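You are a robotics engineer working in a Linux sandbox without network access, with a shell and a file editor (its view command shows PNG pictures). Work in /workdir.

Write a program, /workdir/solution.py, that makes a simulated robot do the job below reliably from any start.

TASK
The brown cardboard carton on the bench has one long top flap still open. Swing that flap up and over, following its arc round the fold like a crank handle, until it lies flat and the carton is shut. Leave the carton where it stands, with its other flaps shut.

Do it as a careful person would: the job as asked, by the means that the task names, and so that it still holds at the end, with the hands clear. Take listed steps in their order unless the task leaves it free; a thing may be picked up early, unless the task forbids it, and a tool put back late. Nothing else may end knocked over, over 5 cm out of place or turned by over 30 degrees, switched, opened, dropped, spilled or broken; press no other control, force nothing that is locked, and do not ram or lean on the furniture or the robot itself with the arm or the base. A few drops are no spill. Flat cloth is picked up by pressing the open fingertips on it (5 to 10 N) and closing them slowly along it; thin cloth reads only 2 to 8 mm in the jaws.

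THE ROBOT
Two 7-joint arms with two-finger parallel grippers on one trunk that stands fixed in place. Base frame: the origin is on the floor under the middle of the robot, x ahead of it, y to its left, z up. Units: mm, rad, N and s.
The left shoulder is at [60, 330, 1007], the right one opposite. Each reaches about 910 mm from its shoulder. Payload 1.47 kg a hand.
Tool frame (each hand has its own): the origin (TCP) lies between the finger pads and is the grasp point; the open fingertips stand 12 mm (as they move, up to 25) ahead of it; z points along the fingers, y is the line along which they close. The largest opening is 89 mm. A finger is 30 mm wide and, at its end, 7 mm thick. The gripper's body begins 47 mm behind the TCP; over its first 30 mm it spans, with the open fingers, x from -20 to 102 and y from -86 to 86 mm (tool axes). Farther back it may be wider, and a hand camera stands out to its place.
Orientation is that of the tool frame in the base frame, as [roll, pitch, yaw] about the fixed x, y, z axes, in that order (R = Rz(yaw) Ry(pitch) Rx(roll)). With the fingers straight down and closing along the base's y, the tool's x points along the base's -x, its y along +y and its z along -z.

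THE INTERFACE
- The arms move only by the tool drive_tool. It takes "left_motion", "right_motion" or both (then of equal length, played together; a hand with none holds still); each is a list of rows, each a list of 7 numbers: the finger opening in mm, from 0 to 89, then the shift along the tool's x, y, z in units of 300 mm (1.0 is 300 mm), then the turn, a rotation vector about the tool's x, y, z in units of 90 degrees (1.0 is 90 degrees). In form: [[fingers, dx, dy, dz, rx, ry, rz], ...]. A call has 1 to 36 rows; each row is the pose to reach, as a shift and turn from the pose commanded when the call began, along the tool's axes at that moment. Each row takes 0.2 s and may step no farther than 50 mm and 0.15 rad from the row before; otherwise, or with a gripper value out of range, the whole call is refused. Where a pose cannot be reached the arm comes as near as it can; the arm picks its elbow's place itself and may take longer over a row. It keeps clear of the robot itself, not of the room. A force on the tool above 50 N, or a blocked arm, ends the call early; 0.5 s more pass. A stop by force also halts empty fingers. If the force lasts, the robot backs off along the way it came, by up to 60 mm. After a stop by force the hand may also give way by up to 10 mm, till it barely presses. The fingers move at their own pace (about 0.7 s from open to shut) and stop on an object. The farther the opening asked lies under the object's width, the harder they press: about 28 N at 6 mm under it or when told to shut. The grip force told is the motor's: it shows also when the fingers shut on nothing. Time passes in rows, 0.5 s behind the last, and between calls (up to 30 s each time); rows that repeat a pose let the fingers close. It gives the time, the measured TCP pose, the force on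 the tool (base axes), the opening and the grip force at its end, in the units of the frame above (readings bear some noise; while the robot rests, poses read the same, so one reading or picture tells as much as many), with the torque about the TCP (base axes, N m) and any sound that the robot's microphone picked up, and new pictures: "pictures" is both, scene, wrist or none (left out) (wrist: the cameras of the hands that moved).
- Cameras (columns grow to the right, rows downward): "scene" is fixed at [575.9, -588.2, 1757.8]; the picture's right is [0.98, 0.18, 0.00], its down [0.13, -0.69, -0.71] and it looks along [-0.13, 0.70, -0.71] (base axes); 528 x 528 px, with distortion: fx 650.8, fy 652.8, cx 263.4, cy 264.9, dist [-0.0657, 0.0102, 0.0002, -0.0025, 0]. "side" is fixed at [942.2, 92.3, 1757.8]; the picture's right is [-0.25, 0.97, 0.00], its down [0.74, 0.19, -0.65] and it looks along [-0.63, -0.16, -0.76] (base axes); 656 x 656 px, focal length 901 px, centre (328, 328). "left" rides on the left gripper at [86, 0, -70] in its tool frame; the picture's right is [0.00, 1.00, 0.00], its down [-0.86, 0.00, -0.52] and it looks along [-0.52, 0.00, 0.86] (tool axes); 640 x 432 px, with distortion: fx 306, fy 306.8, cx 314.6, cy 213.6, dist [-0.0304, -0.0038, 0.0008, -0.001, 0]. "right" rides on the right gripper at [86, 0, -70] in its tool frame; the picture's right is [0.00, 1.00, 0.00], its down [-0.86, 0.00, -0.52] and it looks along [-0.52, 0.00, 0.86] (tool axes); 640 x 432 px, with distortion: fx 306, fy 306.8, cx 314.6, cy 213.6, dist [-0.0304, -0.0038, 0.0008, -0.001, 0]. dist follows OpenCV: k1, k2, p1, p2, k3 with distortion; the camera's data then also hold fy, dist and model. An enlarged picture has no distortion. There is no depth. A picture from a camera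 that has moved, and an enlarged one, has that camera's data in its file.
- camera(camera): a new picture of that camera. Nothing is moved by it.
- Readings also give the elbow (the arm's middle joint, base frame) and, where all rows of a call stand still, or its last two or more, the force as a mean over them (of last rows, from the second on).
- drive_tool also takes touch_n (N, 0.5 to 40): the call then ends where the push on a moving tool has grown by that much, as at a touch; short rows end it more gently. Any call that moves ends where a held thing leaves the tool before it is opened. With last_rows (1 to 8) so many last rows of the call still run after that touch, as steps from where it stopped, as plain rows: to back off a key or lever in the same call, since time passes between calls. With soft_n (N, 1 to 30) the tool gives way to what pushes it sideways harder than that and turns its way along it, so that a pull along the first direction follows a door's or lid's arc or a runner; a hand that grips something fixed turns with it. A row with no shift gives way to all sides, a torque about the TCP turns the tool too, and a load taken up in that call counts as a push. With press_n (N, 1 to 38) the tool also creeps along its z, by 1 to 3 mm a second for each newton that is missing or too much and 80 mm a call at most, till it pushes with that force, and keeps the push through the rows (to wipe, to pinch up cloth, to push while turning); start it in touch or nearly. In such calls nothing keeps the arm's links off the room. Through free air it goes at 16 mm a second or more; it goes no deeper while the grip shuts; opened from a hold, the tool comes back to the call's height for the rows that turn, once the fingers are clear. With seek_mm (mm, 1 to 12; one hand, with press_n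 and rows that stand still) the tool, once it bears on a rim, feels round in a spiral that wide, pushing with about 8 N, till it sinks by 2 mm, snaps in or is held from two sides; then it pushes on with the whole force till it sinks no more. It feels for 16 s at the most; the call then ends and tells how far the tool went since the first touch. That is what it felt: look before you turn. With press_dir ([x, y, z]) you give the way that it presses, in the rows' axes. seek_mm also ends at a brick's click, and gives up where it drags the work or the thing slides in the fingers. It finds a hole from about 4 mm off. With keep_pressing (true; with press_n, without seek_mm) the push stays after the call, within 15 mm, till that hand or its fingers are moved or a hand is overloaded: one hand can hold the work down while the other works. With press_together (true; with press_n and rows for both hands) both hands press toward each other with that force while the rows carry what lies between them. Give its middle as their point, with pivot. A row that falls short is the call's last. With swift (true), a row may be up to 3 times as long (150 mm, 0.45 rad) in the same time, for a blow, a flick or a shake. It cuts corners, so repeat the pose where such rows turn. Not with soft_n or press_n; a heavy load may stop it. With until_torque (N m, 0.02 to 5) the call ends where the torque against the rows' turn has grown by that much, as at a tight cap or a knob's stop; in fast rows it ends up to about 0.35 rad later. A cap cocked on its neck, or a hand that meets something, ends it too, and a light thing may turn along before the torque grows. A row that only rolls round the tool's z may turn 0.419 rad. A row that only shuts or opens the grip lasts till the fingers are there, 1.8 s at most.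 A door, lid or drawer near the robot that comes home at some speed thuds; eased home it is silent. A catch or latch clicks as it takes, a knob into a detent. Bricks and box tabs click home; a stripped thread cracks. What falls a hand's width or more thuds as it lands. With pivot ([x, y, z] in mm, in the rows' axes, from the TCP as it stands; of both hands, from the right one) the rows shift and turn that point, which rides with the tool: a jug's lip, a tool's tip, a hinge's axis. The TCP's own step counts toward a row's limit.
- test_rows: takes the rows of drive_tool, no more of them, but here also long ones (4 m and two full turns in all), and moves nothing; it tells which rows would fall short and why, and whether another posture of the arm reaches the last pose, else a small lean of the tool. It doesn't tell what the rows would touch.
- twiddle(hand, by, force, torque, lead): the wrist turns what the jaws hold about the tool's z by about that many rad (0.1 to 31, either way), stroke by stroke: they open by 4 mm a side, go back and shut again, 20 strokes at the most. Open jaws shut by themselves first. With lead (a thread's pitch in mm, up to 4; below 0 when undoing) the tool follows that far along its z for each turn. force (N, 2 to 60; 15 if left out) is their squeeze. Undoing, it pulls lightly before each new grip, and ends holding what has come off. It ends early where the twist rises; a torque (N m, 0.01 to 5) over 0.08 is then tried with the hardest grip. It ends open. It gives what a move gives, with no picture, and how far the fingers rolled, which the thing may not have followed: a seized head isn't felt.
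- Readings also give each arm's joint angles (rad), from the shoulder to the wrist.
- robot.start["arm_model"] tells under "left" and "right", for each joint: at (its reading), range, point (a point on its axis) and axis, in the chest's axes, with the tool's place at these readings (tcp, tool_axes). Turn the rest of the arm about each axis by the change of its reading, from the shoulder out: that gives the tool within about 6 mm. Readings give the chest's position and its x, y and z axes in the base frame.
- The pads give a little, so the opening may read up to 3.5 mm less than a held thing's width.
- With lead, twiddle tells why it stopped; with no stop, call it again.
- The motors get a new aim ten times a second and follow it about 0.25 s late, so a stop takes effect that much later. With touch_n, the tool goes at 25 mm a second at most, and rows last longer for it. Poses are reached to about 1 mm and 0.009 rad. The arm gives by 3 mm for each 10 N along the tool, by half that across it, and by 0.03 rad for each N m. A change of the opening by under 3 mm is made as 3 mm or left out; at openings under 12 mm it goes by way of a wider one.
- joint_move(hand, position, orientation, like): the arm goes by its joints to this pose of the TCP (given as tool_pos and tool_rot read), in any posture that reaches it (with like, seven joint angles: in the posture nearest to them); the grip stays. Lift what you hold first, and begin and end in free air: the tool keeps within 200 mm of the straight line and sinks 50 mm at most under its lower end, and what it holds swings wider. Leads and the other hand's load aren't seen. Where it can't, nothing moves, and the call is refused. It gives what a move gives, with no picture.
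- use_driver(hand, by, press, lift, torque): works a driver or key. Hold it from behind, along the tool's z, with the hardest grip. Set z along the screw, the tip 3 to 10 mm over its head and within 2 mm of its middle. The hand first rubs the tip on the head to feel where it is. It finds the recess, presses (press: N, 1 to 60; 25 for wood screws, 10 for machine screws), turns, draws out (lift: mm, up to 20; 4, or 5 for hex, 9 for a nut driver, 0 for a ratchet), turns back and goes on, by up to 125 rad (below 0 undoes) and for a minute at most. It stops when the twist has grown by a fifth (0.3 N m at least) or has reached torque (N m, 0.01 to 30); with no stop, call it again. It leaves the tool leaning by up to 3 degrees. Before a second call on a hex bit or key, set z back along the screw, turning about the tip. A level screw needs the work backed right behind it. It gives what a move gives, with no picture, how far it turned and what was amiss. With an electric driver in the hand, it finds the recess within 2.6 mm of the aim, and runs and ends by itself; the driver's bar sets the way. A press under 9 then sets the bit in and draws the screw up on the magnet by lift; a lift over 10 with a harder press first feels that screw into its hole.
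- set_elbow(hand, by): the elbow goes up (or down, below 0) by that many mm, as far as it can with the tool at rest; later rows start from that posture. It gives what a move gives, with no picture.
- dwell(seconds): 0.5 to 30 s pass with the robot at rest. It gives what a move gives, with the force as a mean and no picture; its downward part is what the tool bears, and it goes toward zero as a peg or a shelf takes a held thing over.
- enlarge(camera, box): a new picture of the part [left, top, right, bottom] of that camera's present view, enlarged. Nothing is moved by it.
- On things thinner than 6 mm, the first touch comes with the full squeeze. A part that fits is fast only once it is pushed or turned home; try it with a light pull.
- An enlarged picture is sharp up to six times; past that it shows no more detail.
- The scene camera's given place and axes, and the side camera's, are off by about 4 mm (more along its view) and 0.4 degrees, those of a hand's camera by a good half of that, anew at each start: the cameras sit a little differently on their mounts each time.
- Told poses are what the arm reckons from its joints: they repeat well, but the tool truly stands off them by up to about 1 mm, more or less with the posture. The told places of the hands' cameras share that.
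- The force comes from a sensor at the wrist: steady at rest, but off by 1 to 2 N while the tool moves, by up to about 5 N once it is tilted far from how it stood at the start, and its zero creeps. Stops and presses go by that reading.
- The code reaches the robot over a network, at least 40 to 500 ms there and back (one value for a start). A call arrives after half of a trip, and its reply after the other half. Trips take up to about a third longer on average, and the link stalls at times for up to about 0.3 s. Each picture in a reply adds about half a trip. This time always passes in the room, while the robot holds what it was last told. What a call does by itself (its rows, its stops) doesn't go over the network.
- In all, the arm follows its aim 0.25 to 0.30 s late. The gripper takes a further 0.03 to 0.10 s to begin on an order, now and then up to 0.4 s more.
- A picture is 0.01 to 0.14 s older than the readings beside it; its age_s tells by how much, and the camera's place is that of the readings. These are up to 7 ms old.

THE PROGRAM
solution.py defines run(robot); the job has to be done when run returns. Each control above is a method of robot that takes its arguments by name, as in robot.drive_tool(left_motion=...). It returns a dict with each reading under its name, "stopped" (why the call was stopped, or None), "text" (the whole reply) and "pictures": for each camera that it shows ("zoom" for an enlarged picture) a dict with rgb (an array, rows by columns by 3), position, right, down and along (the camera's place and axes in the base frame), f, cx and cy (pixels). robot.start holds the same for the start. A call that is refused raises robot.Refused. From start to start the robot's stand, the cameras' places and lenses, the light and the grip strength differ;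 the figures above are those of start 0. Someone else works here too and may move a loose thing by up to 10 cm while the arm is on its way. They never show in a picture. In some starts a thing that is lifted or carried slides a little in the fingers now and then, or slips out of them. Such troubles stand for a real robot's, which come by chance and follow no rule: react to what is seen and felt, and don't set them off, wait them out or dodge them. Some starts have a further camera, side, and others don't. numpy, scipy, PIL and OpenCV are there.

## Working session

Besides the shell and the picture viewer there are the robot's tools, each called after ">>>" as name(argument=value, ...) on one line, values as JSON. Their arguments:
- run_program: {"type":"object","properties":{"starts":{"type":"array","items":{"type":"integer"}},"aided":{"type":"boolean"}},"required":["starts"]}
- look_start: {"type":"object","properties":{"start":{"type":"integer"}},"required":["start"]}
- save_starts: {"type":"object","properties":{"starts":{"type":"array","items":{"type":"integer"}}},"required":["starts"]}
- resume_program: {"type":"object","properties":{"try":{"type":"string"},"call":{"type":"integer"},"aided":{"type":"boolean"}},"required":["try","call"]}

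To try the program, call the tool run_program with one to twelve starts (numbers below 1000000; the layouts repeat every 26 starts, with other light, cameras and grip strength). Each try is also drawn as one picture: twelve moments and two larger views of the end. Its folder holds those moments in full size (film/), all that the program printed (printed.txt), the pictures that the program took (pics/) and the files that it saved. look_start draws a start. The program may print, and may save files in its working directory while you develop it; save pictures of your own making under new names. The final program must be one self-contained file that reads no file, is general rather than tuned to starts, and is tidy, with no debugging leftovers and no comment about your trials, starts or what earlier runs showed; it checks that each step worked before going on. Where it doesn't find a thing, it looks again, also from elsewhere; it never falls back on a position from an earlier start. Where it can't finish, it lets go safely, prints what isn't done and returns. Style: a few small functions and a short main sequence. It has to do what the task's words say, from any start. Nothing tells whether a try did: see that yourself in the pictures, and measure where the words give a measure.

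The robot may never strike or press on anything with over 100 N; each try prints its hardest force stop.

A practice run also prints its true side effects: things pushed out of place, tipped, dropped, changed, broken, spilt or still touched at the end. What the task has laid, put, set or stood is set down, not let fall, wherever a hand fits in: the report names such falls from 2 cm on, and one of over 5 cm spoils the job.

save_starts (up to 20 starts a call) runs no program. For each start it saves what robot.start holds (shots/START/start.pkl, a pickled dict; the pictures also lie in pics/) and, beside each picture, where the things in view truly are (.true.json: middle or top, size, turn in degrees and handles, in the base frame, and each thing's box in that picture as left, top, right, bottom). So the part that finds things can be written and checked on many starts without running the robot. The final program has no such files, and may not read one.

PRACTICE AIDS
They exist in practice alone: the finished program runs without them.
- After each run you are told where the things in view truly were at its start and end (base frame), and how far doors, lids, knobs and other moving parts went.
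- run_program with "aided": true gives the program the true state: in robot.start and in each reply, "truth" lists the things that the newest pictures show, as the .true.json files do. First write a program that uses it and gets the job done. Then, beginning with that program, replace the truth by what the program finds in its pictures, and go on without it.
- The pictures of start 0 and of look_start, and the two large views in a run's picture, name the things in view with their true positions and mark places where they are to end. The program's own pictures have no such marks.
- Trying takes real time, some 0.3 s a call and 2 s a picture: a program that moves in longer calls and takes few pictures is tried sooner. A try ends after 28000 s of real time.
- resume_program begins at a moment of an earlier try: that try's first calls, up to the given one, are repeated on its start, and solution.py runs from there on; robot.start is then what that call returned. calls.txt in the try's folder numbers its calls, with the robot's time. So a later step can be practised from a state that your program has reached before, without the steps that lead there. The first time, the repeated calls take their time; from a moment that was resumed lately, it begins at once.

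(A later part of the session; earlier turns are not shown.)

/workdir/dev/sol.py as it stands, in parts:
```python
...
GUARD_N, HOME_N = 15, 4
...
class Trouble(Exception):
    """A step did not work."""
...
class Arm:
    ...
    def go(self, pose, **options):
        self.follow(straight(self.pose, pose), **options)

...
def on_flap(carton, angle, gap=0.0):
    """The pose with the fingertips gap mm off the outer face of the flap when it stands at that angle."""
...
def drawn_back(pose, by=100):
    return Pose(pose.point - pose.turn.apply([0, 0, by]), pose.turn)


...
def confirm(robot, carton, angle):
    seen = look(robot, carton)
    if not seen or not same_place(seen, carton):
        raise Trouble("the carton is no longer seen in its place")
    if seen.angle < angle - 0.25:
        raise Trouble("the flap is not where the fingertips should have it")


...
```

```bash
cd /workdir && cat dev/sol.py && ls
```

```text
"""Shut a carton's open long flap by walking it round its fold with the closed fingertips."""
from collections import namedtuple

import cv2
import numpy as np
from scipy.spatial.transform import Rotation

# x, y, z is the middle of the flap's fold, and yaw points from there across the top.
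# The flap's angle is 0 when it sticks out level and pi when it is shut.
Carton = namedtuple("Carton", "x y z yaw angle length width")
Pose = namedtuple("Pose", "point turn")

UP = np.array([0.0, 0.0, 1.0])
ROUGH_SIZE = (375.0, 275.0)     # of the carton's top; the fit refines it
CARD = 5.0                      # thickness
UPRIGHT, NEARLY_SHUT, ALMOST_HOME = np.radians([100, 140, 171])
TOP, OPENING, FLAP = slice(0, 5), slice(5, 7), slice(7, 10)     # groups of edges
DIRECTIONS = 24

PUSH_RADIUS = 100.0             # from the fold to the fingertips
PUSH_PITCH = np.radians(40)     # of the fingers, below level
TIP_AHEAD, TIP_HALF_WIDTH = 23.0, 15.0
EASY_POSTURE = [0.4, -0.7, 0.0, 2.3, 0.0, 0.7, 0.0]
GUARD_N, HOME_N = 15, 4
ATTEMPTS = 4


class Trouble(Exception):
    """A step did not work."""


# ---------------------------------------------------------------- seeing

class View:
    """An undistorted picture with its camera and its straight lines."""

    def __init__(self, picture):
        self.origin = np.array(picture["position"], float)
        self.axes = np.array([picture["right"], picture["down"], picture["along"]], float)
        self.focal = np.array([picture["f"], picture.get("fy", picture["f"])], float)
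        self.centre = np.array([picture["cx"], picture["cy"]], float)
        lens = np.diag([*self.focal, 1.0])
        lens[:2, 2] = self.centre
        dist = np.array(picture.get("dist", np.zeros(5)), float)
        self.rgb = cv2.undistort(np.array(picture["rgb"], np.float32), lens, dist)
        self.lines = straight_lines(self.rgb)
        self.gaps = gap_maps(self.lines, self.rgb.shape[:2])

    def rays(self, pixels):
        return (pixels - self.centre) / self.focal @ self.axes[:2] + self.axes[2]

    def project(self, points):
        local = (points - self.origin) @ self.axes.T
        depth = np.maximum(local[..., 2], 1.0)
        return local[..., :2] / depth[..., None] * self.focal + self.centre, depth

    def support(self, edges, slack):
        """The share of each edge that lies within slack mm of a line running the same way."""
        share = np.linspace(0.06, 0.94, 8)[:, None]
        pixels, depth = self.project(edges[..., :1, :] * (1 - share) + edges[..., 1:, :] * share)
        way = direction_index(pixels[..., -1:, :] - pixels[..., :1, :])
        col, row = np.moveaxis(np.rint(pixels).astype(int), -1, 0)
        rows, cols = self.gaps.shape[1:]
        seen = (col >= 0) & (col < cols) & (row >= 0) & (row < rows) & (depth > 30)
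        gap = self.gaps[way, row * seen, col * seen] * depth / self.focal[0]
        return (seen * np.clip(1 - (gap / slack) ** 2, 0, 1)).mean(-1)


def straight_lines(rgb):
    """Line segments where the brightness or the warmth of the colour changes."""
    level = 110 * np.log(cv2.GaussianBlur(rgb, (0, 0), 0.8) + 10)
    lines = np.zeros((0, 2, 2))
    for channel in (level.mean(2) - 250, level[..., 0] - level[..., 2] + 100):
        found = cv2.createLineSegmentDetector().detect(channel.clip(0, 255).astype(np.uint8))[0]
        if found is not None:
            lines = np.concatenate([lines, found.reshape(-1, 2, 2)])
    return lines[np.linalg.norm(lines[:, 1] - lines[:, 0], axis=1) > 16]


def direction_index(step):
    return np.rint(np.arctan2(step[..., 1], step[..., 0]) * DIRECTIONS / np.pi).astype(int) % DIRECTIONS


def gap_maps(lines, shape):
    """For each direction, every pixel's distance to the nearest line that runs about that way."""
    sheets = np.ones((DIRECTIONS, *shape), np.uint8)
    for (a, b), way in zip(np.rint(lines).astype(int).tolist(), direction_index(lines[:, 1] - lines[:, 0])):
        for near in (way - 1, way, way + 1):
            cv2.line(sheets[near % DIRECTIONS], a, b, 0)
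    return np.array([cv2.distanceTransform(sheet, cv2.DIST_L2, 5).clip(0, 999) for sheet in sheets])


def own_edges(angle, length, width):
    """The edges of the top, the opening and the flap, in the carton's axes (inward, along the fold, up)."""
    zero, end, half = 0 * width, length / 2, width / 2
    tip_in, tip_up = -half * np.cos(angle), half * np.sin(angle)
    edges = [[(u, -end, zero), (u, end, zero)] for u in (zero, half, width)]
    edges += [[(zero, s, zero), (width, s, zero)] for s in (-end, end)]
    edges += [[(zero, s, zero - CARD), (half, s, zero - CARD)] for s in (half - end, end - half)]
    edges += [[(zero, s, zero), (tip_in, s, tip_up)] for s in (-end, end)]
    edges += [[(tip_in, -end, tip_up), (tip_in, end, tip_up)]]
    return np.moveaxis(np.array(edges), (0, 1, 2), (-3, -2, -1))


def score(views, cartons, slack, group=slice(None)):
    """How well the views bear out each carton, from 0 to 1."""
    values = np.asarray(cartons, float).T
    x, y, z, yaw = values[:4, ..., None, None]
    u, s, w = np.moveaxis(own_edges(*values[4:])[..., group, :, :], -1, 0)
    edges = np.stack([x + u * np.cos(yaw) - s * np.sin(yaw), y + u * np.sin(yaw) + s * np.cos(yaw), z + w], -1)
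    return np.mean([view.support(edges, slack).mean(-1) for view in views], axis=0)


def guesses(views, heights):
    """Cartons before the robot that have one of their level edges on a line of a view."""
    as_complex = [1, 1j, 0]
    own = own_edges(0.0, *ROUGH_SIZE)[:OPENING.stop] @ as_complex
    own = np.concatenate([own, own[:, ::-1]])
    found = []
    for view in views:
        rays = view.rays(np.concatenate([view.lines, view.lines[:, ::-1]]))
        rays = rays[(rays[..., 2] < -0.1).all(1)]
        for z in heights:
            ends = (view.origin + rays * (z - view.origin[2]) / rays[..., 2:]) @ as_complex
            ratio = (ends[:, 1:] - ends[:, :1]) / (own[:, 1] - own[:, 0])
            yaw = np.angle(ratio)
            fold = ends[:, :1] - own[:, 0] * np.exp(1j * yaw)
            fits = (abs(ratio) > 0.6) & (abs(ratio) < 1.1) & (abs(fold - 550) < 500)
            found += [(p.real, p.imag, z, a, 0, *ROUGH_SIZE) for p, a in zip(fold[fits], yaw[fits])]
    return np.array(found).reshape(-1, 7)


def with_best_angle(views, carton):
    tries = np.tile(carton, (141, 1))
    tries[:, 4] = np.linspace(0, NEARLY_SHUT, len(tries))
    return tries[score(views, tries, 14, FLAP).argmax()]


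def refined(views, carton):
    random = np.random.default_rng(0)
    for scale in np.geomspace(1, 0.08, 24):
        tries = carton + scale * random.normal(size=(160, 7)) * [8, 8, 8, 0.03, 0.06, 6, 6]
        carton = tries[np.argsort(score(views, tries, 6 + 12 * scale))[-12:]].mean(0)
    return carton


def find_carton(views, near=None):
    """The carton that best fits the views, or None; near is where it was seen last."""
    tries = guesses(views, near.z + np.array([-10, 0, 10]) if near else np.arange(750, 1200, 12))
    if near:
        tries = tries[np.cos(tries[:, 3] - near.yaw) > 0.5]
    if not len(tries):
        return None
    batches = np.array_split(tries, len(tries) // 4000 + 1)
    marks = np.concatenate([score(views, batch, 14, slice(OPENING.stop)) for batch in batches])
    tries = tries[np.argsort(-marks)[:400]]
    distinct = np.unique(np.rint(tries[:, :4] / [50, 50, 50, 0.4]), axis=0, return_index=True)[1]
    tries = list(tries[np.sort(distinct)[:30]]) + ([near] if near else [])
    tries = np.array([with_best_angle(views, t) for t in tries])
    tries = np.array([refined(views, t) for t in tries[np.argsort(-score(views, tries, 14))[:4]]])
    carton = Carton(*tries[score(views, tries, 8).argmax()])
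    if score(views, carton, 10, FLAP) > 0.4 and score(views, carton, 10) > 0.36:
        return carton
    if near and score(views, carton, 10, TOP) > 0.3:
        return carton._replace(angle=NEARLY_SHUT)
    return None


def seam_shows(view, carton):
    """Seen from the fold's side, the thin dark seam runs the whole length only if the flap lies flat."""
    inward, along = axes_of(carton)
    across = carton.width / 2 + np.arange(-24, 24.1, 0.5)
    lengthwise = np.linspace(-0.4, 0.4, 200) * carton.length
    points = np.array(carton[:3]) + across[:, None] * inward + lengthwise[:, None, None] * along
    pixels = view.project(points)[0].astype(np.float32)
    strips = cv2.remap(view.rgb.mean(2), pixels, None, cv2.INTER_LINEAR).reshape(20, 10, -1).mean(1)
    beside = np.minimum(strips[:, :-24], strips[:, 24:])
    darker = 1 - (strips[:, 12:-12] + 1) / (beside + 1)
    return (darker.max(1) > 0.12).mean() >= 0.85


def look(robot, near=None):
    return find_carton([View(robot.camera(camera=name)["pictures"][name]) for name in robot.start["pictures"]], near)


def same_place(a, b):
    return np.linalg.norm(np.subtract(a[:2], b[:2])) < 20 and np.cos(a.yaw - b.yaw) > np.cos(0.1)


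# ---------------------------------------------------------------- moving

class Arm:
    def __init__(self, robot, side):
        self.robot, self.side, self.reading = robot, side, robot.start
        self.fingers = 89

    @property
    def pose(self):
        point, turn = (self.reading[f"{self.side}_tool_{what}"] for what in ("pos", "rot"))
        return Pose(np.array(point, float), Rotation.from_euler("xyz", turn))

    def rows(self, poses):
        here, back = self.pose.point, self.pose.turn.inv()
        rows = [[self.fingers, *back.apply(p.point - here) / 300, *(back * p.turn).as_rotvec() / (np.pi / 2)]
                for p in poses]
        return {f"{self.side}_motion": np.array(rows).tolist()}

    def reaches(self, poses):
        return "fall short" not in self.robot.test_rows(**self.rows(poses))["text"]

    def drive(self, poses, **options):
        """Run through the poses; returns why the arm was stopped, or None."""
        for i in range(0, len(poses), 36):
            self.reading = self.robot.drive_tool(**self.rows(poses[i:i + 36]), **options)
            if self.reading["stopped"]:
                break
        return self.reading["stopped"]

    def follow(self, poses, **options):
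        stopped = self.drive(poses, **options)
        if stopped or np.linalg.norm(self.pose.point - poses[-1].point) > 10:
            raise Trouble(f"the {self.side} hand did not get where it should ({stopped or 'it fell short'})")

    def go(self, pose, **options):
        self.follow(straight(self.pose, pose), **options)

    def go_by_joints(self, pose):
        self.reading = self.robot.joint_move(hand=self.side, position=pose.point.tolist(),
                                             orientation=pose.turn.as_euler("xyz").tolist(), like=EASY_POSTURE)


def axes_of(carton):
    inward = np.array([np.cos(carton.yaw), np.sin(carton.yaw), 0])
    return inward, np.cross(UP, inward)


def pointing_inward(carton, pitch):
    """The hand's turn with the fingers across the fold and the camera on top."""
    return Rotation.from_euler("xyz", [np.pi, pitch - np.pi / 2, carton.yaw])


def lookout(carton, height=240):
    return Pose(np.array(carton[:3]) - 200 * axes_of(carton)[0] + height * UP, pointing_inward(carton, 0.55))


def on_flap(carton, angle, gap=0.0):
    """The pose with the fingertips gap mm off the outer face of the flap when it stands at that angle."""
    inward = axes_of(carton)[0]
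    radial = np.sin(angle) * UP - np.cos(angle) * inward
    outer = -np.cos(angle) * UP - np.sin(angle) * inward
    turn = pointing_inward(carton, min(PUSH_PITCH, angle + 0.05))
    across, _, ahead = turn.as_matrix().T
    stand_off = CARD / 2 + TIP_HALF_WIDTH * abs(across @ outer) + gap
    return Pose(np.array(carton[:3]) + PUSH_RADIUS * radial + stand_off * outer - TIP_AHEAD * ahead, turn)


def drawn_back(pose, by=100):
    return Pose(pose.point - pose.turn.apply([0, 0, by]), pose.turn)


def straight(a, b, step=25.0):
    turn = (a.turn.inv() * b.turn).as_rotvec()
    count = int(max(np.linalg.norm(b.point - a.point) / step, np.linalg.norm(turn) / 0.09)) + 1
    return [Pose(a.point + (b.point - a.point) * t, a.turn * Rotation.from_rotvec(turn * t))
            for t in np.arange(1, count + 1) / count]


def arc(carton, first, last, step=0.045):
    return [on_flap(carton, angle) for angle in np.linspace(first, last, int((last - first) / step) + 2)]


# ---------------------------------------------------------------- the job

def search(robot, arms):
    """Find the carton, raising and tilting the hands' cameras while it is not seen."""
    carton = find_carton([View(picture) for picture in robot.start["pictures"].values()])
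    for _ in range(2):
        if not carton:
            for arm in arms:
                arm.go(Pose(arm.pose.point + 30 * UP, Rotation.from_rotvec([0, -0.25, 0]) * arm.pose.turn))
            carton = look(robot)
    if not carton:
        raise Trouble("no carton with an open flap was seen")
    return carton


def take_station(arms, carton):
    """Bring the hand that the flap faces to the lookout, with the other one out of its way."""
    arm, other = arms if np.sin(carton.yaw) < 0 else arms[::-1]
    aside = 1 if other.side == "left" else -1
    room = 190 - aside * other.pose.point[1]
    if room > 0:
        other.go(Pose(other.pose.point + [0, aside * room, 0], other.pose.turn))
    arm.fingers = 0
    arm.go_by_joints(lookout(carton))
    return arm


def survey(robot, arm, carton):
    """Look from over the flap, following the carton until it is seen where it was expected."""
    for height in (240, 240, 300, 300):
        arm.go(lookout(carton, height))
        seen = look(robot, carton) or look(robot)
        if seen and same_place(seen, carton):
            return seen
        carton = seen or carton
    raise Trouble("the carton was not seen standing still")


def confirm(robot, carton, angle):
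    seen = look(robot, carton)
    if not seen or not same_place(seen, carton):
        raise Trouble("the carton is no longer seen in its place")
    if seen.angle < angle - 0.25:
        raise Trouble("the flap is not where the fingertips should have it")


def reach_flap(robot, arm, carton):
    ready = on_flap(carton, carton.angle, gap=25)
    if not arm.reaches([drawn_back(ready), ready] + arc(carton, carton.angle, np.pi, step=0.2)):
        raise Trouble("the flap's arc is out of reach")
    arm.go(drawn_back(ready), touch_n=GUARD_N)
    confirm(robot, carton, carton.angle)
    arm.go(ready, touch_n=GUARD_N)
    arm.go(on_flap(carton, carton.angle), touch_n=GUARD_N)


def swing_flap(robot, arm, carton):
    if carton.angle < UPRIGHT:
        arm.follow(arc(carton, carton.angle, UPRIGHT), touch_n=GUARD_N)
        confirm(robot, carton, UPRIGHT)
    arm.drive(arc(carton, max(carton.angle, UPRIGHT), ALMOST_HOME), touch_n=GUARD_N)


def press_home(robot, arm, carton):
    """Ease the flap down until it bears on the carton, lift off and see that it stays flat."""
    if np.linalg.norm(arm.pose.point - on_flap(carton, np.pi).point) > 25:
        raise Trouble("the flap was held up on its way")
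    arm.drive(straight(arm.pose, on_flap(carton, np.pi, gap=-20), step=0.5), touch_n=HOME_N)
    arm.go(drawn_back(on_flap(carton, np.pi, gap=70), by=45))
    robot.dwell(seconds=1.5)
    if not seam_shows(View(robot.camera(camera=arm.side)["pictures"][arm.side]), carton):
        raise Trouble("the flap is not seen lying flat")


def back_away(arm, carton):
    """Draw the fingers off the flap along their own line, then rise to the lookout."""
    if arm.pose.point[2] < carton.z + 200:
        arm.drive(straight(arm.pose, drawn_back(arm.pose, by=80)))
    arm.drive(straight(arm.pose, lookout(carton)))


def run(robot):
    arms = [Arm(robot, "left"), Arm(robot, "right")]
    try:
        carton = search(robot, arms)
        arm = take_station(arms, carton)
    except (Trouble, robot.Refused) as trouble:
        print(f"Not done, the flap is still open: {trouble}.")
        return
    for _ in range(ATTEMPTS):
        try:
            carton = survey(robot, arm, carton)
            reach_flap(robot, arm, carton)
            swing_flap(robot, arm, carton)
            press_home(robot, arm, carton)
            print("The carton is shut.")
            return
        except (Trouble, robot.Refused) as trouble:
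            print(f"Backing away: {trouble}.")
        finally:
            back_away(arm, carton)
    print("Not done: the flap could not be seen to be shut.")
dev
pics
runs
shots
solution.py
start0
summ.py
summ2.py
```

```bash
cd /workdir && cat dev/wrap.py && echo ------- && cat dev/fault.py && echo ------- && cat dev/t2.py && ls runs
```

```text
class _Log:
    def __init__(self, robot):
        self._r = robot; self.start = robot.start; self.Refused = robot.Refused
    def __getattr__(self, name):
        def call(**kw):
            r = getattr(self._r, name)(**kw)
            if name == "test_rows": print("  test", r["text"][:200])
            elif name != "camera":
                h = "right" if "right_motion" in kw else "left"
                print(" ", r["clock"], name, h, (r["stopped"] or "")[:40], r[h + "_tool_pos"], r[h + "_force"], r[h + "_joint angles"], [l for l in r["text"].split("\n") if "heard" in l])
            return r
        return call

_find, _run = find_carton, run
def find_carton(views, near=None):
    c = _find(views, near)
    print("  found", c and (np.round(c[:3], 1).tolist(), np.round(np.degrees(c[3:5]), 1).tolist(), np.round(c[5:]).tolist(), [round(float(score(views, c, 10, g)), 2) for g in (FLAP, slice(None), TOP)]))
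    return c
def run(robot):
    _run(_Log(robot))
-------

_find2 = find_carton
_CASES = {281.6: "miss1", 285.9: "moved_early", 300.6: "toward_descent", 282.1: "away_late", 303.4: "ajar", 298.7: "toward_late", 280.0: "miss2", 298.0: "never"}
_st = {"n": 0}
def find_carton(views, near=None):
    c = _find2(views, near)
    _st["n"] += 1
    n, case = _st["n"], _st["case"]
    def off(u, s=0):
        i, a = axes_of(c); p = np.array(c[:3]) + u * i + s * a
        return c._replace(x=p[0], y=p[1])
    if case == "miss1" and n == 1 or case == "miss2" and n <= 2 or case == "never" and n > 1: return None
    if case == "moved_early" and n == 1: return off(60, 80)
    if case == "toward_descent" and n <= 2: return off(90)
    if case == "away_late" and n <= 3: return off(-80, 40)
    if case == "toward_late" and n <= 3: return off(50, -40)
    return c

class _Fault(_Log):
    def drive_tool(self, **kw):
        if _st["case"] == "ajar" and kw.get("touch_n") == HOME_N and _st["n"] <= 4:
            return self._r.dwell(seconds=0.5)
        return _Log.__getattr__(self, "drive_tool")(**kw)

def run(robot):
    _st["case"] = _CASES[robot.start["left_tool_pos"][0]]
    print("CASE", _st["case"])
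    r = _Fault(robot)
    r.start = dict(r.start, pictures={k: v for k, v in r.start["pictures"].items() if k != "side"})
    _run(r)
-------
import sys,pickle,json,time,numpy as np,glob
sys.path.insert(0,'.')
from solution import *
np.set_printoptions(precision=2,suppress=True,linewidth=200)
def show(tag,V,c,t):
    if not c: print(tag,'NONE'); return
    print(tag,np.array(c[:3])-t['pivot'],'yaw %.1f ang %.1f (true %.1f) L %.0f W %.0f'%(np.degrees(c.yaw)+45,np.degrees(c.angle),90-t['now'],c.length,c.width),'flap %.2f all %.2f top %.2f'%(score(V,c,10,FLAP),score(V,c,10),score(V,c,10,TOP)))
if sys.argv[1]=='start':
  for s in range(26):
    P=pickle.load(open(f'shots/{s}/start.pkl','rb'))['pictures']
    t=[t for t in json.load(open(f'shots/{s}/pics/000_right.true.json'))['things'] if 'front' in t['name']][0]
    V=[View(P[c]) for c in ('scene','left','right')]
    show(s,V,find_carton(V),t)
else:
  for f in sys.argv[2:]:
    log=pickle.load(open(f,'rb'))
    for cams in (('scene','left','right'),('scene','left','right','side')):
      near=None
      for tag,P,t in log:
        V=[View(P[c]) for c in cams if c in P]
        c=find_carton(V,near)
        near=near or c
        show(tag,V,c,t[0]); 
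        if tag not in('look','pre','mid'): print('    seam',seam_shows(V[1],near))
003_start0
004_start0
005_start11
005_start13
005_start16
005_start6
006_start11
006_start13
006_start15
006_start25
007_start1
007_start2
007_start21
007_start3
007_start4
007_start5
007_start7
007_start8
```

```bash
cd /workdir && python3 - <<'E'
p='dev/sol.py'
s=open(p).read()
old='''    arm.go(drawn_back(ready), touch_n=GUARD_N)
    confirm(robot, carton, carton.angle)
    arm.go(ready, touch_n=GUARD_N)
    arm.go(on_flap(carton, carton.angle), touch_n=GUARD_N)
'''
new='''    for pose in (drawn_back(ready), ready):
        arm.go(pose, touch_n=GUARD_N)
        confirm(robot, carton, carton.angle)
    arm.go(on_flap(carton, carton.angle), touch_n=GUARD_N)
'''
assert old in s
s=s.replace(old,new)
old='raise Trouble("the carton was not seen standing still")'
assert old in s
s=s.replace(old,'raise Trouble("the carton was not seen twice in the same place")')
open(p,'w').write(s)

p='dev/fault.py'
s=open(p).read()
s=s.replace('_st["n"] <= 4:\n            return self._r.dwell','_st["n"] <= 5:\n            return self._r.dwell')
open(p,'w').write(s)
E
cat dev/sol.py dev/wrap.py dev/fault.py > solution.py && python3 -c "import solution"
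```

```text
(no output)
```

>>> run_program(starts=[1,4,5,7,21], aided=true)

```text
start 1: the program ran to its end; ended at 69 s after 33 calls; force stops 0; side effects: none; picture: runs/008_start1/film.png
truly, at the start (base frame, mm): empty carton front flap middle [535.0, 73.0, 1071.0], turned to 55.3 degrees (shut -90.0, open 60.0); empty carton right flap middle [588.0, -148.0, 1027.0], turned to -90.0 degrees (shut -90.0, open 60.0)
truly, at the end (base frame, mm): empty carton front flap middle [623.0, -15.0, 1032.0], turned to -90.0 degrees (shut -90.0, open 60.0); empty carton right flap middle [588.0, -148.0, 1028.0], turned to -90.0 degrees (shut -90.0, open 60.0); empty carton left flap middle [756.0, 20.0, 1028.0], turned to -90.0 degrees (shut -90.0, open 60.0)
truly, parts that move: empty carton front flap turns from -90 (shut) to 60 (open) degrees: 55.3 at the start, -90 to 55.3 on the way, -90 at the end; empty carton right flap turns from -90 (shut) to 60 (open) degrees: -90 at the start, -90 to -90 on the way, -90 at the end; empty carton left flap turns from -90 (shut) to 60 (open) degrees: -90 at the start, -90 to -90 on the way, -90 at the end; empty carton back flap turns from -90 (shut) to 60 (open) degrees: -90 at the start, -90 to -90 on the way, -90 at the end; left bench drawer slides from 0 (shut) to 380 (open) mm: 0 at the start, 0 to 0 on the way, 0 at the end
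ASE miss1
  found ([570.8, 31.9, 1032.2], [-45.4, 34.4], [370.0, 274.0], [0.81, 0.66, 0.5])
  3.2 drive_tool left  [281.9, 152.7, 1349.0] [0.0, -0.3, 0.3] [0.653, -0.365, 0.113, 1.258, -0.15, 2.059, -2.461] []
  4.7 drive_tool right  [308.0, -88.6, 1324.6] [0.6, 0.2, -0.6] [0.702, -0.244, 0.157, 1.253, -0.159, 1.962, -2.358] []
  found ([570.1, 30.5, 1033.4], [-45.0, 34.2], [370.0, 273.0], [0.89, 0.67, 0.45])
  9.7 drive_tool right  [307.4, -189.8, 1324.4] [0.1, 0.2, 0.2] [0.668, -0.456, -0.005, 1.435, -0.162, 1.962, -2.557] []
  12.7 joint_move left  [428.5, 172.2, 1273.1] [-1.2, -1.5, 0.4] [0.393, -0.798, -0.115, 2.285, 0.511, 0.78, -0.712] []
  13.8 drive_tool left  [428.8, 172.0, 1273.1] [-0.9, -1.5, 0.7] [0.393, -0.796, -0.113, 2.283, 0.51, 0.782, -0.714] []
  found ([572.6, 29.8, 1034.2], [-45.0, 35.9], [374.0, 276.0], [0.89, 0.71, 0.52])
  test every row is in reach
  22.9 drive_tool left  [430.5, 171.5, 1136.5] [-0.8, -1.2, 0.5] [0.407, -0.813, -0.108, 2.595, 0.532, 0.6, -0.805] []
  found ([572.7, 28.5, 1034.6], [-45.1, 34.3], [371.0, 273.0], [0.92, 0.59, 0.3])
  30.2 drive_tool left  [485.2, 117.5, 1073.3] [-0.9, -1.5, 0.7] [0.642, -0.496, -0.178, 2.562, 0.728, 0.269, -0.97] []
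  found ([571.9, 29.4, 1034.7], [-44.9, 34.8], [373.0, 274.0], [0.7, 0.52, 0.29])
  34.4 drive_tool left  [494.8, 106.7, 1092.1] [-1.3, -1.1, 0.4] [0.607, -0.459, -0.141, 2.487, 0.682, 0.319, -0.902] []
  40.5 drive_tool left  [565.7, 36.8, 1149.5] [-1.1, -1.1, 0.8] [0.539, -0.161, -0.044, 2.072, 0.538, 0.438, -0.691] []
  found ([574.1, 28.1, 1035.1], [-45.0, 99.1], [370.0, 271.0], [0.64, 0.51, 0.45])
  49.5 drive_tool left  [629.1, -26.4, 1076.6] [-0.9, -1.3, 1.0] [0.543, 0.175, 0.024, 1.887, 0.639, 0.272, -0.761] []
  57.7 drive_tool left  [630.4, -27.2, 1060.5] [-0.6, -1.2, 2.8] [0.522, 0.197, 0.054, 1.897, 0.707, 0.243, -0.836] []
  59.5 drive_tool left stopped in row 5 (left hand): the force  [630.3, -27.2, 1060.5] [-0.4, -1.8, 2.6] [0.527, 0.195, 0.051, 1.902, 0.696, 0.234, -0.82] []
  61.5 drive_tool left  [606.4, -2.7, 1160.9] [-0.7, -1.3, 0.4] [0.529, 0.016, -0.01, 1.855, 0.457, 0.463, -0.593] []
  63.9 dwell left  [606.1, -3.2, 1160.9] [-0.7, -1.4, 0.7] [0.529, 0.016, -0.01, 1.855, 0.459, 0.463, -0.595] []
The carton is shut.
  66.4 drive_tool left  [563.1, 40.6, 1213.1] [-0.8, -1.5, 0.8] [0.499, -0.185, -0.03, 1.927, 0.419, 0.599, -0.567] []
  69.1 drive_tool left  [431.4, 170.6, 1273.3] [-0.8, -1.7, 0.9] [0.457, -0.794, -0.152, 2.283, 0.463, 0.759, -0.677] []

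start 4: the program ran to its end; ended at 79 s after 47 calls; force stops 0; side effects: none; picture: runs/008_start4/film.png
truly, at the start (base frame, mm): empty carton front flap middle [535.0, 73.0, 1071.0], turned to 55.3 degrees (shut -90.0, open 60.0); empty carton right flap middle [588.0, -148.0, 1027.0], turned to -90.0 degrees (shut -90.0, open 60.0)
truly, at the end (base frame, mm): empty carton front flap middle [623.0, -15.0, 1032.0], turned to -90.0 degrees (shut -90.0, open 60.0); empty carton right flap middle [588.0, -148.0, 1028.0], turned to -90.0 degrees (shut -90.0, open 60.0); empty carton left flap middle [756.0, 20.0, 1028.0], turned to -90.0 degrees (shut -90.0, open 60.0)
truly, parts that move: empty carton front flap turns from -90 (shut) to 60 (open) degrees: 55.3 at the start, -90 to 55.3 on the way, -90 at the end; empty carton right flap turns from -90 (shut) to 60 (open) degrees: -90 at the start, -90 to -90 on the way, -90 at the end; empty carton left flap turns from -90 (shut) to 60 (open) degrees: -90 at the start, -90 to -90 on the way, -90 at the end; empty carton back flap turns from -90 (shut) to 60 (open) degrees: -90 at the start, -90 to -90 on the way, -90 at the end; left bench drawer slides from 0 (shut) to 380 (open) mm: 0 at the start, 0 to 0 on the way, 0 at the end
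2.321, -2.023, -0.862, 1.452] []
  found ([572.1, 29.5, 1036.0], [-44.9, 33.5], [372.0, 275.0], [0.76, 0.5, 0.32])
Backing away: the carton is no longer seen in its place.
  26.3 drive_tool left  [409.3, 248.3, 1118.7] [0.0, -0.4, -1.4] [-0.367, -0.398, -0.026, 2.276, -2.166, -1.068, 1.555] []
  28.3 drive_tool left  [402.3, 255.8, 1274.6] [0.1, -0.3, -1.7] [-0.417, -0.346, -0.007, 1.775, -2.196, -1.342, 1.892] []
  29.1 drive_tool left  [400.9, 256.4, 1274.9] [-0.1, -0.4, -1.4] [-0.415, -0.354, -0.017, 1.792, -2.18, -1.34, 1.876] []
  found ([572.2, 31.1, 1034.7], [-44.8, 34.5], [370.0, 274.0], [0.85, 0.69, 0.53])
  31.5 drive_tool left  [430.8, 172.5, 1274.0] [0.0, -0.1, -1.5] [-0.386, -0.33, 0.209, 1.724, -2.217, -1.162, 2.07] []
  found ([572.7, 31.1, 1035.4], [-45.0, 34.1], [370.0, 274.0], [0.89, 0.71, 0.53])
  test every row is in reach
  39.0 drive_tool left  [427.2, 175.8, 1129.7] [0.2, -0.2, -1.3] [-0.278, -0.394, 0.126, 2.213, -2.138, -0.937, 1.744] []
  found ([573.1, 29.5, 1034.8], [-44.9, 33.1], [369.0, 274.0], [0.91, 0.61, 0.34])
  44.6 drive_tool left  [484.1, 119.3, 1070.1] [0.0, -0.3, -1.4] [-0.199, -0.185, 0.234, 2.208, -2.004, -0.677, 1.627] []
  found ([572.5, 29.8, 1034.6], [-45.0, 34.6], [370.0, 275.0], [0.72, 0.55, 0.35])
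  47.2 drive_tool left  [494.1, 109.4, 1091.0] [-0.1, 0.2, -1.5] [-0.209, -0.152, 0.281, 2.089, -2.101, -0.695, 1.768] []
  53.3 drive_tool left  [566.4, 38.6, 1150.7] [-0.1, -0.1, -1.4] [0.016, 0.246, 0.435, 1.337, -2.859, -0.78, 2.63] []
  found ([570.6, 31.5, 1036.1], [-44.8, 100.0], [368.0, 272.0], [0.5, 0.52, 0.52])
  60.7 drive_tool left  [628.8, -25.4, 1078.1] [-0.2, -0.2, -1.2] [0.459, 0.534, -0.072, 1.114, -2.642, -0.719, 2.522] []
  68.4 drive_tool left  [629.5, -25.8, 1060.6] [-0.1, -0.1, -1.3] [0.443, 0.524, -0.052, 1.182, -2.62, -0.667, 2.48] ['heard: thud']
  70.9 drive_tool left stopped in row 9 (left hand): the force  [629.9, -27.0, 1060.7] [0.1, -0.3, -0.5] [0.447, 0.517, -0.054, 1.199, -2.615, -0.646, 2.473] []
  72.6 drive_tool left  [606.7, -2.8, 1162.4] [0.0, -0.4, -1.0] [0.506, 0.499, -0.188, 0.918, -2.644, -0.946, 2.613] []
  74.7 dwell left  [606.9, -2.6, 1162.4] [0.1, -0.2, -1.3] [0.506, 0.497, -0.187, 0.92, -2.644, -0.944, 2.613] []
The carton is shut.
  76.4 drive_tool left  [564.3, 41.0, 1214.7] [0.0, -0.2, -1.3] [0.492, 0.312, -0.211, 1.037, -2.648, -1.025, 2.592] []
  78.6 drive_tool left  [431.9, 172.8, 1275.6] [0.4, -0.3, -1.4] [0.387, -0.321, -0.298, 1.663, -2.534, -1.021, 2.309] []

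start 5: the program ran to its end; ended at 100 s after 50 calls; force stops 0; side effects: none; picture: runs/008_start5/film.png
truly, at the start (base frame, mm): empty carton front flap middle [571.0, 37.0, 1071.0], turned to 55.3 degrees (shut -90.0, open 60.0); empty carton right flap middle [623.0, -183.0, 1027.0], turned to -90.0 degrees (shut -90.0, open 60.0)
truly, at the end (base frame, mm): empty carton front flap middle [658.0, -50.0, 1032.0], turned to -90.0 degrees (shut -90.0, open 60.0); empty carton right flap middle [623.0, -183.0, 1028.0], turned to -90.0 degrees (shut -90.0, open 60.0); empty carton left flap middle [791.0, -15.0, 1028.0], turned to -90.0 degrees (shut -90.0, open 60.0)
truly, parts that move: empty carton front flap turns from -90 (shut) to 60 (open) degrees: 55.3 at the start, -90 to 55.3 on the way, -90 at the end; empty carton right flap turns from -90 (shut) to 60 (open) degrees: -90 at the start, -90 to -90 on the way, -90 at the end; empty carton left flap turns from -90 (shut) to 60 (open) degrees: -90 at the start, -90 to -90 on the way, -90 at the end; empty carton back flap turns from -90 (shut) to 60 (open) degrees: -90 at the start, -90 to -90 on the way, -90 at the end; left bench drawer slides from 0 (shut) to 380 (open) mm: 0 at the start, 0 to 0 on the way, 0 at the end
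 []
  34.1 drive_tool left  [601.8, 3.0, 1145.3] [-0.3, -0.7, 0.3] [1.19, -0.002, -0.672, 1.916, 0.518, 0.422, -0.66] []
  found ([608.8, -3.3, 1029.2], [-45.0, 99.1], [372.0, 277.0], [0.43, 0.43, 0.43])
  42.7 drive_tool left  [665.5, -61.2, 1073.1] [-0.3, -0.7, 0.1] [1.045, 0.398, -0.564, 1.641, 0.946, 0.426, -0.913] []
  47.0 drive_tool left  [643.4, -37.6, 1156.8] [0.0, -0.9, -0.4] [1.124, 0.232, -0.663, 1.642, 0.686, 0.541, -0.709] []
  49.3 dwell left  [643.7, -37.7, 1157.8] [-0.1, -0.8, -0.1] [1.122, 0.234, -0.663, 1.639, 0.686, 0.543, -0.707] []
Backing away: the flap is not seen lying flat.
  51.6 drive_tool left  [600.0, 5.6, 1209.2] [-0.2, -0.9, -0.1] [1.192, -0.026, -0.689, 1.766, 0.389, 0.585, -0.529] []
  54.2 drive_tool left  [469.6, 138.6, 1270.1] [-0.1, -1.0, 0.1] [0.979, -0.74, -0.459, 2.229, -0.042, 0.6, -0.316] []
  55.2 drive_tool left  [469.0, 138.1, 1270.0] [-0.2, -1.1, -0.2] [0.972, -0.74, -0.454, 2.234, -0.037, 0.595, -0.302] []
  found ([597.4, -8.1, 1039.0], [-44.3, 140.0], [378.0, 272.0], [0.01, 0.22, 0.43])
  test every row is in reach
  65.1 drive_tool left  [571.3, 17.3, 1205.7] [-0.3, -0.7, -0.1] [1.168, -0.162, -0.613, 1.906, 0.195, 0.525, -0.384] []
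  found ([600.8, -5.5, 1038.1], [-44.6, 140.0], [369.0, 272.0], [0.0, 0.21, 0.42])
  71.8 drive_tool left  [625.5, -35.3, 1141.2] [-0.2, -0.8, -0.2] [1.208, 0.175, -0.703, 1.756, 0.649, 0.464, -0.674] []
  found ([600.4, -8.2, 1039.4], [-46.1, 140.0], [372.0, 269.0], [0.02, 0.2, 0.38])
  75.7 drive_tool left  [637.3, -47.1, 1121.8] [-0.4, -1.0, 0.0] [1.162, 0.248, -0.66, 1.723, 0.738, 0.44, -0.738] []
  79.4 drive_tool left  [654.5, -63.8, 1081.8] [-0.4, -0.9, -0.1] [1.079, 0.36, -0.572, 1.676, 0.876, 0.398, -0.84] []
  87.4 drive_tool left  [655.1, -64.1, 1064.4] [-0.3, -0.9, 0.1] [1.058, 0.374, -0.538, 1.695, 0.923, 0.367, -0.888] []
  91.3 drive_tool left stopped in row 16 (left hand): the force [656.2, -65.0, 1059.7] [-0.1, -0.9, 1.0] [1.045, 0.384, -0.527, 1.689, 0.937, 0.368, -0.895] []
  93.2 drive_tool left  [630.8, -42.1, 1165.5] [-0.5, -1.0, -0.3] [1.15, 0.19, -0.654, 1.67, 0.595, 0.52, -0.613] []
  95.5 dwell left  [630.7, -41.9, 1166.5] [-0.4, -0.6, -0.1] [1.15, 0.19, -0.656, 1.669, 0.593, 0.522, -0.613] []
The carton is shut.
  97.6 drive_tool left  [586.2, -0.1, 1217.2] [-0.4, -0.9, -0.4] [1.203, -0.072, -0.66, 1.792, 0.278, 0.569, -0.414] []
  100.0 drive_tool left  [453.9, 131.3, 1279.7] [-0.4, -0.9, -0.1] [0.976, -0.77, -0.414, 2.236, -0.117, 0.616, -0.201] []

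start 7: the program ran to its end; ended at 71 s after 46 calls; force stops 0; side effects: none; picture: runs/008_start7/film.png
truly, at the start (base frame, mm): empty carton front flap middle [535.0, 73.0, 1071.0], turned to 55.3 degrees (shut -90.0, open 60.0); empty carton right flap middle [588.0, -148.0, 1027.0], turned to -90.0 degrees (shut -90.0, open 60.0)
truly, at the end (base frame, mm): empty carton front flap middle [648.0, -36.0, 1032.0], turned to -90.0 degrees (shut -90.0, open 60.0); empty carton right flap middle [616.0, -169.0, 1028.0], turned to -90.0 degrees (shut -90.0, open 60.0); empty carton left flap middle [780.0, 2.0, 1028.0], turned to -90.0 degrees (shut -90.0, open 60.0)
truly, parts that move: empty carton front flap turns from -90 (shut) to 60 (open) degrees: 55.3 at the start, -90 to 60 on the way, -90 at the end; empty carton right flap turns from -90 (shut) to 60 (open) degrees: -90 at the start, -90 to -90 on the way, -90 at the end; empty carton left flap turns from -90 (shut) to 60 (open) degrees: -90 at the start, -90 to -90 on the way, -90 at the end; empty carton back flap turns from -90 (shut) to 60 (open) degrees: -90 at the start, -90 to -90 on the way, -90 at the end; left bench drawer slides from 0 (shut) to 380 (open) mm: 0 at the start, 0 to 0 on the way, 0 at the end
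 found ([573.7, 31.0, 1029.7], [-44.9, 35.6], [376.0, 277.0], [0.78, 0.61, 0.43])
  20.2 drive_tool left  [494.2, 55.5, 1067.4] [0.4, -0.1, 0.0] [0.988, -0.375, -0.401, 2.506, 0.339, 0.122, -0.552] []
  found ([596.0, 11.5, 1027.7], [-44.0, 33.1], [377.0, 278.0], [0.57, 0.49, 0.3])
Backing away: the carton is no longer seen in its place.
  22.6 drive_tool left  [449.6, 99.1, 1117.6] [0.4, 0.0, -0.1] [0.764, -0.648, -0.248, 2.573, 0.209, 0.347, -0.445] []
  24.6 drive_tool left  [439.7, 109.1, 1268.5] [-0.5, 0.5, -0.3] [0.735, -0.723, -0.208, 2.283, 0.192, 0.585, -0.394] []
  25.4 drive_tool left  [440.5, 108.7, 1267.9] [-0.1, 0.1, -0.2] [0.738, -0.721, -0.213, 2.285, 0.199, 0.578, -0.396] []
  found ([598.3, 10.2, 1028.6], [-44.2, 31.0], [377.0, 280.0], [0.82, 0.66, 0.49])
  27.4 drive_tool left  [454.5, 150.1, 1268.9] [-0.2, -0.2, 0.0] [0.73, -0.745, -0.293, 2.269, 0.194, 0.63, -0.459] []
  found ([598.2, 10.2, 1027.7], [-44.2, 31.7], [378.0, 281.0], [0.83, 0.66, 0.46])
  test every row is in reach
  35.2 drive_tool left  [449.1, 155.6, 1114.3] [0.1, 0.0, 0.2] [0.757, -0.798, -0.377, 2.684, 0.222, 0.311, -0.597] []
  found ([596.8, 10.2, 1029.4], [-44.0, 31.7], [377.0, 278.0], [0.83, 0.56, 0.29])
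  40.7 drive_tool left  [508.5, 98.2, 1058.1] [-0.2, -0.3, 0.0] [1.192, -0.475, -0.684, 2.587, 0.367, -0.005, -0.719] []
  found ([594.9, 12.3, 1027.0], [-43.8, 32.9], [377.0, 278.0], [0.58, 0.49, 0.32])
  43.2 drive_tool left  [516.7, 89.1, 1077.7] [-0.1, -0.1, -0.2] [1.154, -0.443, -0.635, 2.52, 0.358, 0.051, -0.681] []
  49.4 drive_tool left  [590.4, 17.2, 1142.9] [0.0, 0.0, 0.2] [1.072, -0.07, -0.548, 1.995, 0.44, 0.386, -0.6] []
  found ([597.9, 9.5, 1030.9], [-44.1, 98.4], [376.0, 278.0], [0.54, 0.53, 0.55])
  56.8 drive_tool left  [654.8, -44.9, 1070.0] [0.0, 0.0, 0.2] [0.995, 0.323, -0.489, 1.731, 0.89, 0.37, -0.895] []
  63.3 drive_tool left stopped in row 30 (left hand): the force [655.6, -46.1, 1060.2] [0.3, -0.4, 0.9] [0.976, 0.333, -0.461, 1.74, 0.932, 0.347, -0.937] []
  64.8 drive_tool left  [631.9, -23.3, 1154.7] [0.2, -0.2, 0.0] [1.065, 0.154, -0.578, 1.726, 0.576, 0.497, -0.642] []
  66.9 dwell left  [633.0, -23.1, 1155.7] [0.2, 0.1, 0.0] [1.063, 0.155, -0.576, 1.723, 0.578, 0.499, -0.644] []
The carton is shut.
  68.5 drive_tool left  [588.3, 18.0, 1205.9] [-0.1, -0.5, -0.4] [1.086, -0.093, -0.571, 1.838, 0.3, 0.56, -0.466] []
  70.8 drive_tool left  [454.9, 150.9, 1268.2] [0.2, 0.4, 0.1] [0.876, -0.785, -0.391, 2.279, 0.012, 0.609, -0.326] []

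start 21: the program ran to its end; ended at 59 s after 36 calls; force stops 0; side effects: none; picture: runs/008_start21/film.png
truly, at the start (base frame, mm): empty carton front flap middle [571.0, 37.0, 1071.0], turned to 55.3 degrees (shut -90.0, open 60.0); empty carton right flap middle [623.0, -183.0, 1027.0], turned to -90.0 degrees (shut -90.0, open 60.0)
truly, at the end (base frame, mm): empty carton front flap middle [658.0, -50.0, 1032.0], turned to -90.0 degrees (shut -90.0, open 60.0); empty carton right flap middle [623.0, -183.0, 1028.0], turned to -90.0 degrees (shut -90.0, open 60.0); empty carton left flap middle [791.0, -15.0, 1028.0], turned to -90.0 degrees (shut -90.0, open 60.0)
truly, parts that move: empty carton front flap turns from -90 (shut) to 60 (open) degrees: 55.3 at the start, -90 to 55.3 on the way, -90 at the end; empty carton right flap turns from -90 (shut) to 60 (open) degrees: -90 at the start, -90 to -90 on the way, -90 at the end; empty carton left flap turns from -90 (shut) to 60 (open) degrees: -90 at the start, -90 to -90 on the way, -90 at the end; empty carton back flap turns from -90 (shut) to 60 (open) degrees: -90 at the start, -90 to -90 on the way, -90 at the end; left bench drawer slides from 0 (shut) to 380 (open) mm: 0 at the start, 0 to 0 on the way, 0 at the end
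[0.66, 0.53, 0.42])
  2.8 drive_tool left  [280.6, 524.7, 1297.6] [-0.2, 0.2, 0.2] [-0.841, -0.469, -0.033, 1.539, 0.185, 1.908, 2.346] []
  3.9 drive_tool right  [341.4, -190.6, 1297.7] [0.1, -0.2, 0.1] [1.346, -0.522, -0.384, 1.518, -0.426, 1.937, -2.335] []
  found ([609.4, 0.5, 1031.5], [-45.0, 34.8], [375.0, 277.0], [0.71, 0.62, 0.55])
  6.8 drive_tool left  [280.1, 524.8, 1327.3] [-0.3, 0.6, 0.4] [-0.834, -0.567, -0.131, 1.613, 0.344, 1.782, 2.311] []
  8.0 drive_tool right  [341.6, -190.9, 1327.1] [-0.1, -0.4, -0.1] [1.311, -0.62, -0.237, 1.621, -0.604, 1.822, -2.285] []
  found ([609.1, 0.5, 1031.1], [-45.2, 35.0], [374.0, 278.0], [0.71, 0.64, 0.6])
  13.3 joint_move left  [468.4, 142.1, 1270.7] [-0.6, 0.7, 0.6] [0.815, -0.703, -0.354, 2.232, 0.148, 0.607, -0.447] []
  14.6 drive_tool left  [468.4, 143.6, 1271.2] [-0.7, 0.4, 0.6] [0.822, -0.707, -0.363, 2.229, 0.154, 0.616, -0.457] []
  found ([610.8, -0.5, 1030.9], [-44.9, 34.5], [374.0, 277.0], [0.9, 0.8, 0.68])
  test every row is in reach
  22.0 drive_tool left  [465.9, 143.5, 1127.7] [-0.5, 0.3, 0.5] [0.81, -0.71, -0.405, 2.566, 0.162, 0.384, -0.532] []
  found ([609.6, -0.5, 1031.1], [-45.0, 35.3], [375.0, 276.0], [0.89, 0.69, 0.49])
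  27.7 drive_tool left  [522.6, 87.1, 1066.6] [-0.6, 0.5, 0.6] [1.168, -0.398, -0.663, 2.484, 0.342, 0.103, -0.679] []
  found ([610.3, -0.6, 1030.6], [-45.0, 34.8], [373.0, 276.0], [0.7, 0.64, 0.5])
  30.2 drive_tool left  [532.2, 77.6, 1087.0] [-0.7, 0.6, 0.3] [1.162, -0.37, -0.648, 2.412, 0.34, 0.15, -0.649] []
  36.1 drive_tool left  [604.6, 6.4, 1145.9] [-0.4, 0.6, 0.5] [1.161, 0.002, -0.651, 1.909, 0.525, 0.431, -0.66] []
  found ([609.3, 0.7, 1030.4], [-45.0, 100.1], [376.0, 277.0], [0.69, 0.62, 0.64])
  43.5 drive_tool left  [666.7, -55.9, 1073.5] [-0.6, 0.2, 0.9] [1.04, 0.391, -0.567, 1.646, 0.929, 0.431, -0.901] []
  51.0 drive_tool left stopped in row 35 (left hand): the force [667.6, -57.4, 1060.8] [0.1, 0.5, 1.6] [1.019, 0.403, -0.532, 1.658, 0.974, 0.396, -0.951] []
  52.5 drive_tool left  [644.6, -33.0, 1158.5] [-0.5, 0.5, 0.4] [1.105, 0.225, -0.648, 1.642, 0.672, 0.545, -0.698] []
  54.6 dwell left  [645.0, -32.7, 1158.4] [-0.4, 0.4, 0.1] [1.103, 0.225, -0.648, 1.642, 0.674, 0.543, -0.698] []
The carton is shut.
  56.3 drive_tool left  [601.6, 10.0, 1209.9] [-0.1, 0.6, 0.6] [1.168, -0.031, -0.67, 1.768, 0.379, 0.583, -0.522] []
  58.5 drive_tool left  [469.0, 140.6, 1270.7] [-0.1, 0.2, 0.2] [0.941, -0.735, -0.435, 2.234, -0.014, 0.599, -0.316] []
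```

```bash
cd /workdir && cp dev/sol.py solution.py && python3 -m pyflakes solution.py 2>&1 | head; python3 -c "import solution"; wc -l solution.py; tail -25 solution.py; md5sum solution.py
```

```text
python3.13: No module named pyflakes
373 solution.py
        arm.drive(straight(arm.pose, drawn_back(arm.pose, by=80)))
    arm.drive(straight(arm.pose, lookout(carton)))


def run(robot):
    arms = [Arm(robot, "left"), Arm(robot, "right")]
    try:
        carton = search(robot, arms)
        arm = take_station(arms, carton)
    except (Trouble, robot.Refused) as trouble:
        print(f"Not done, the flap is still open: {trouble}.")
        return
    for _ in range(ATTEMPTS):
        try:
            carton = survey(robot, arm, carton)
            reach_flap(robot, arm, carton)
            swing_flap(robot, arm, carton)
            press_home(robot, arm, carton)
            print("The carton is shut.")
            return
        except (Trouble, robot.Refused) as trouble:
            print(f"Backing away: {trouble}.")
        finally:
            back_away(arm, carton)
    print("Not done: the flap could not be seen to be shut.")
483edf778bb7d6d70efd3ad41b2d49aa  solution.py
```

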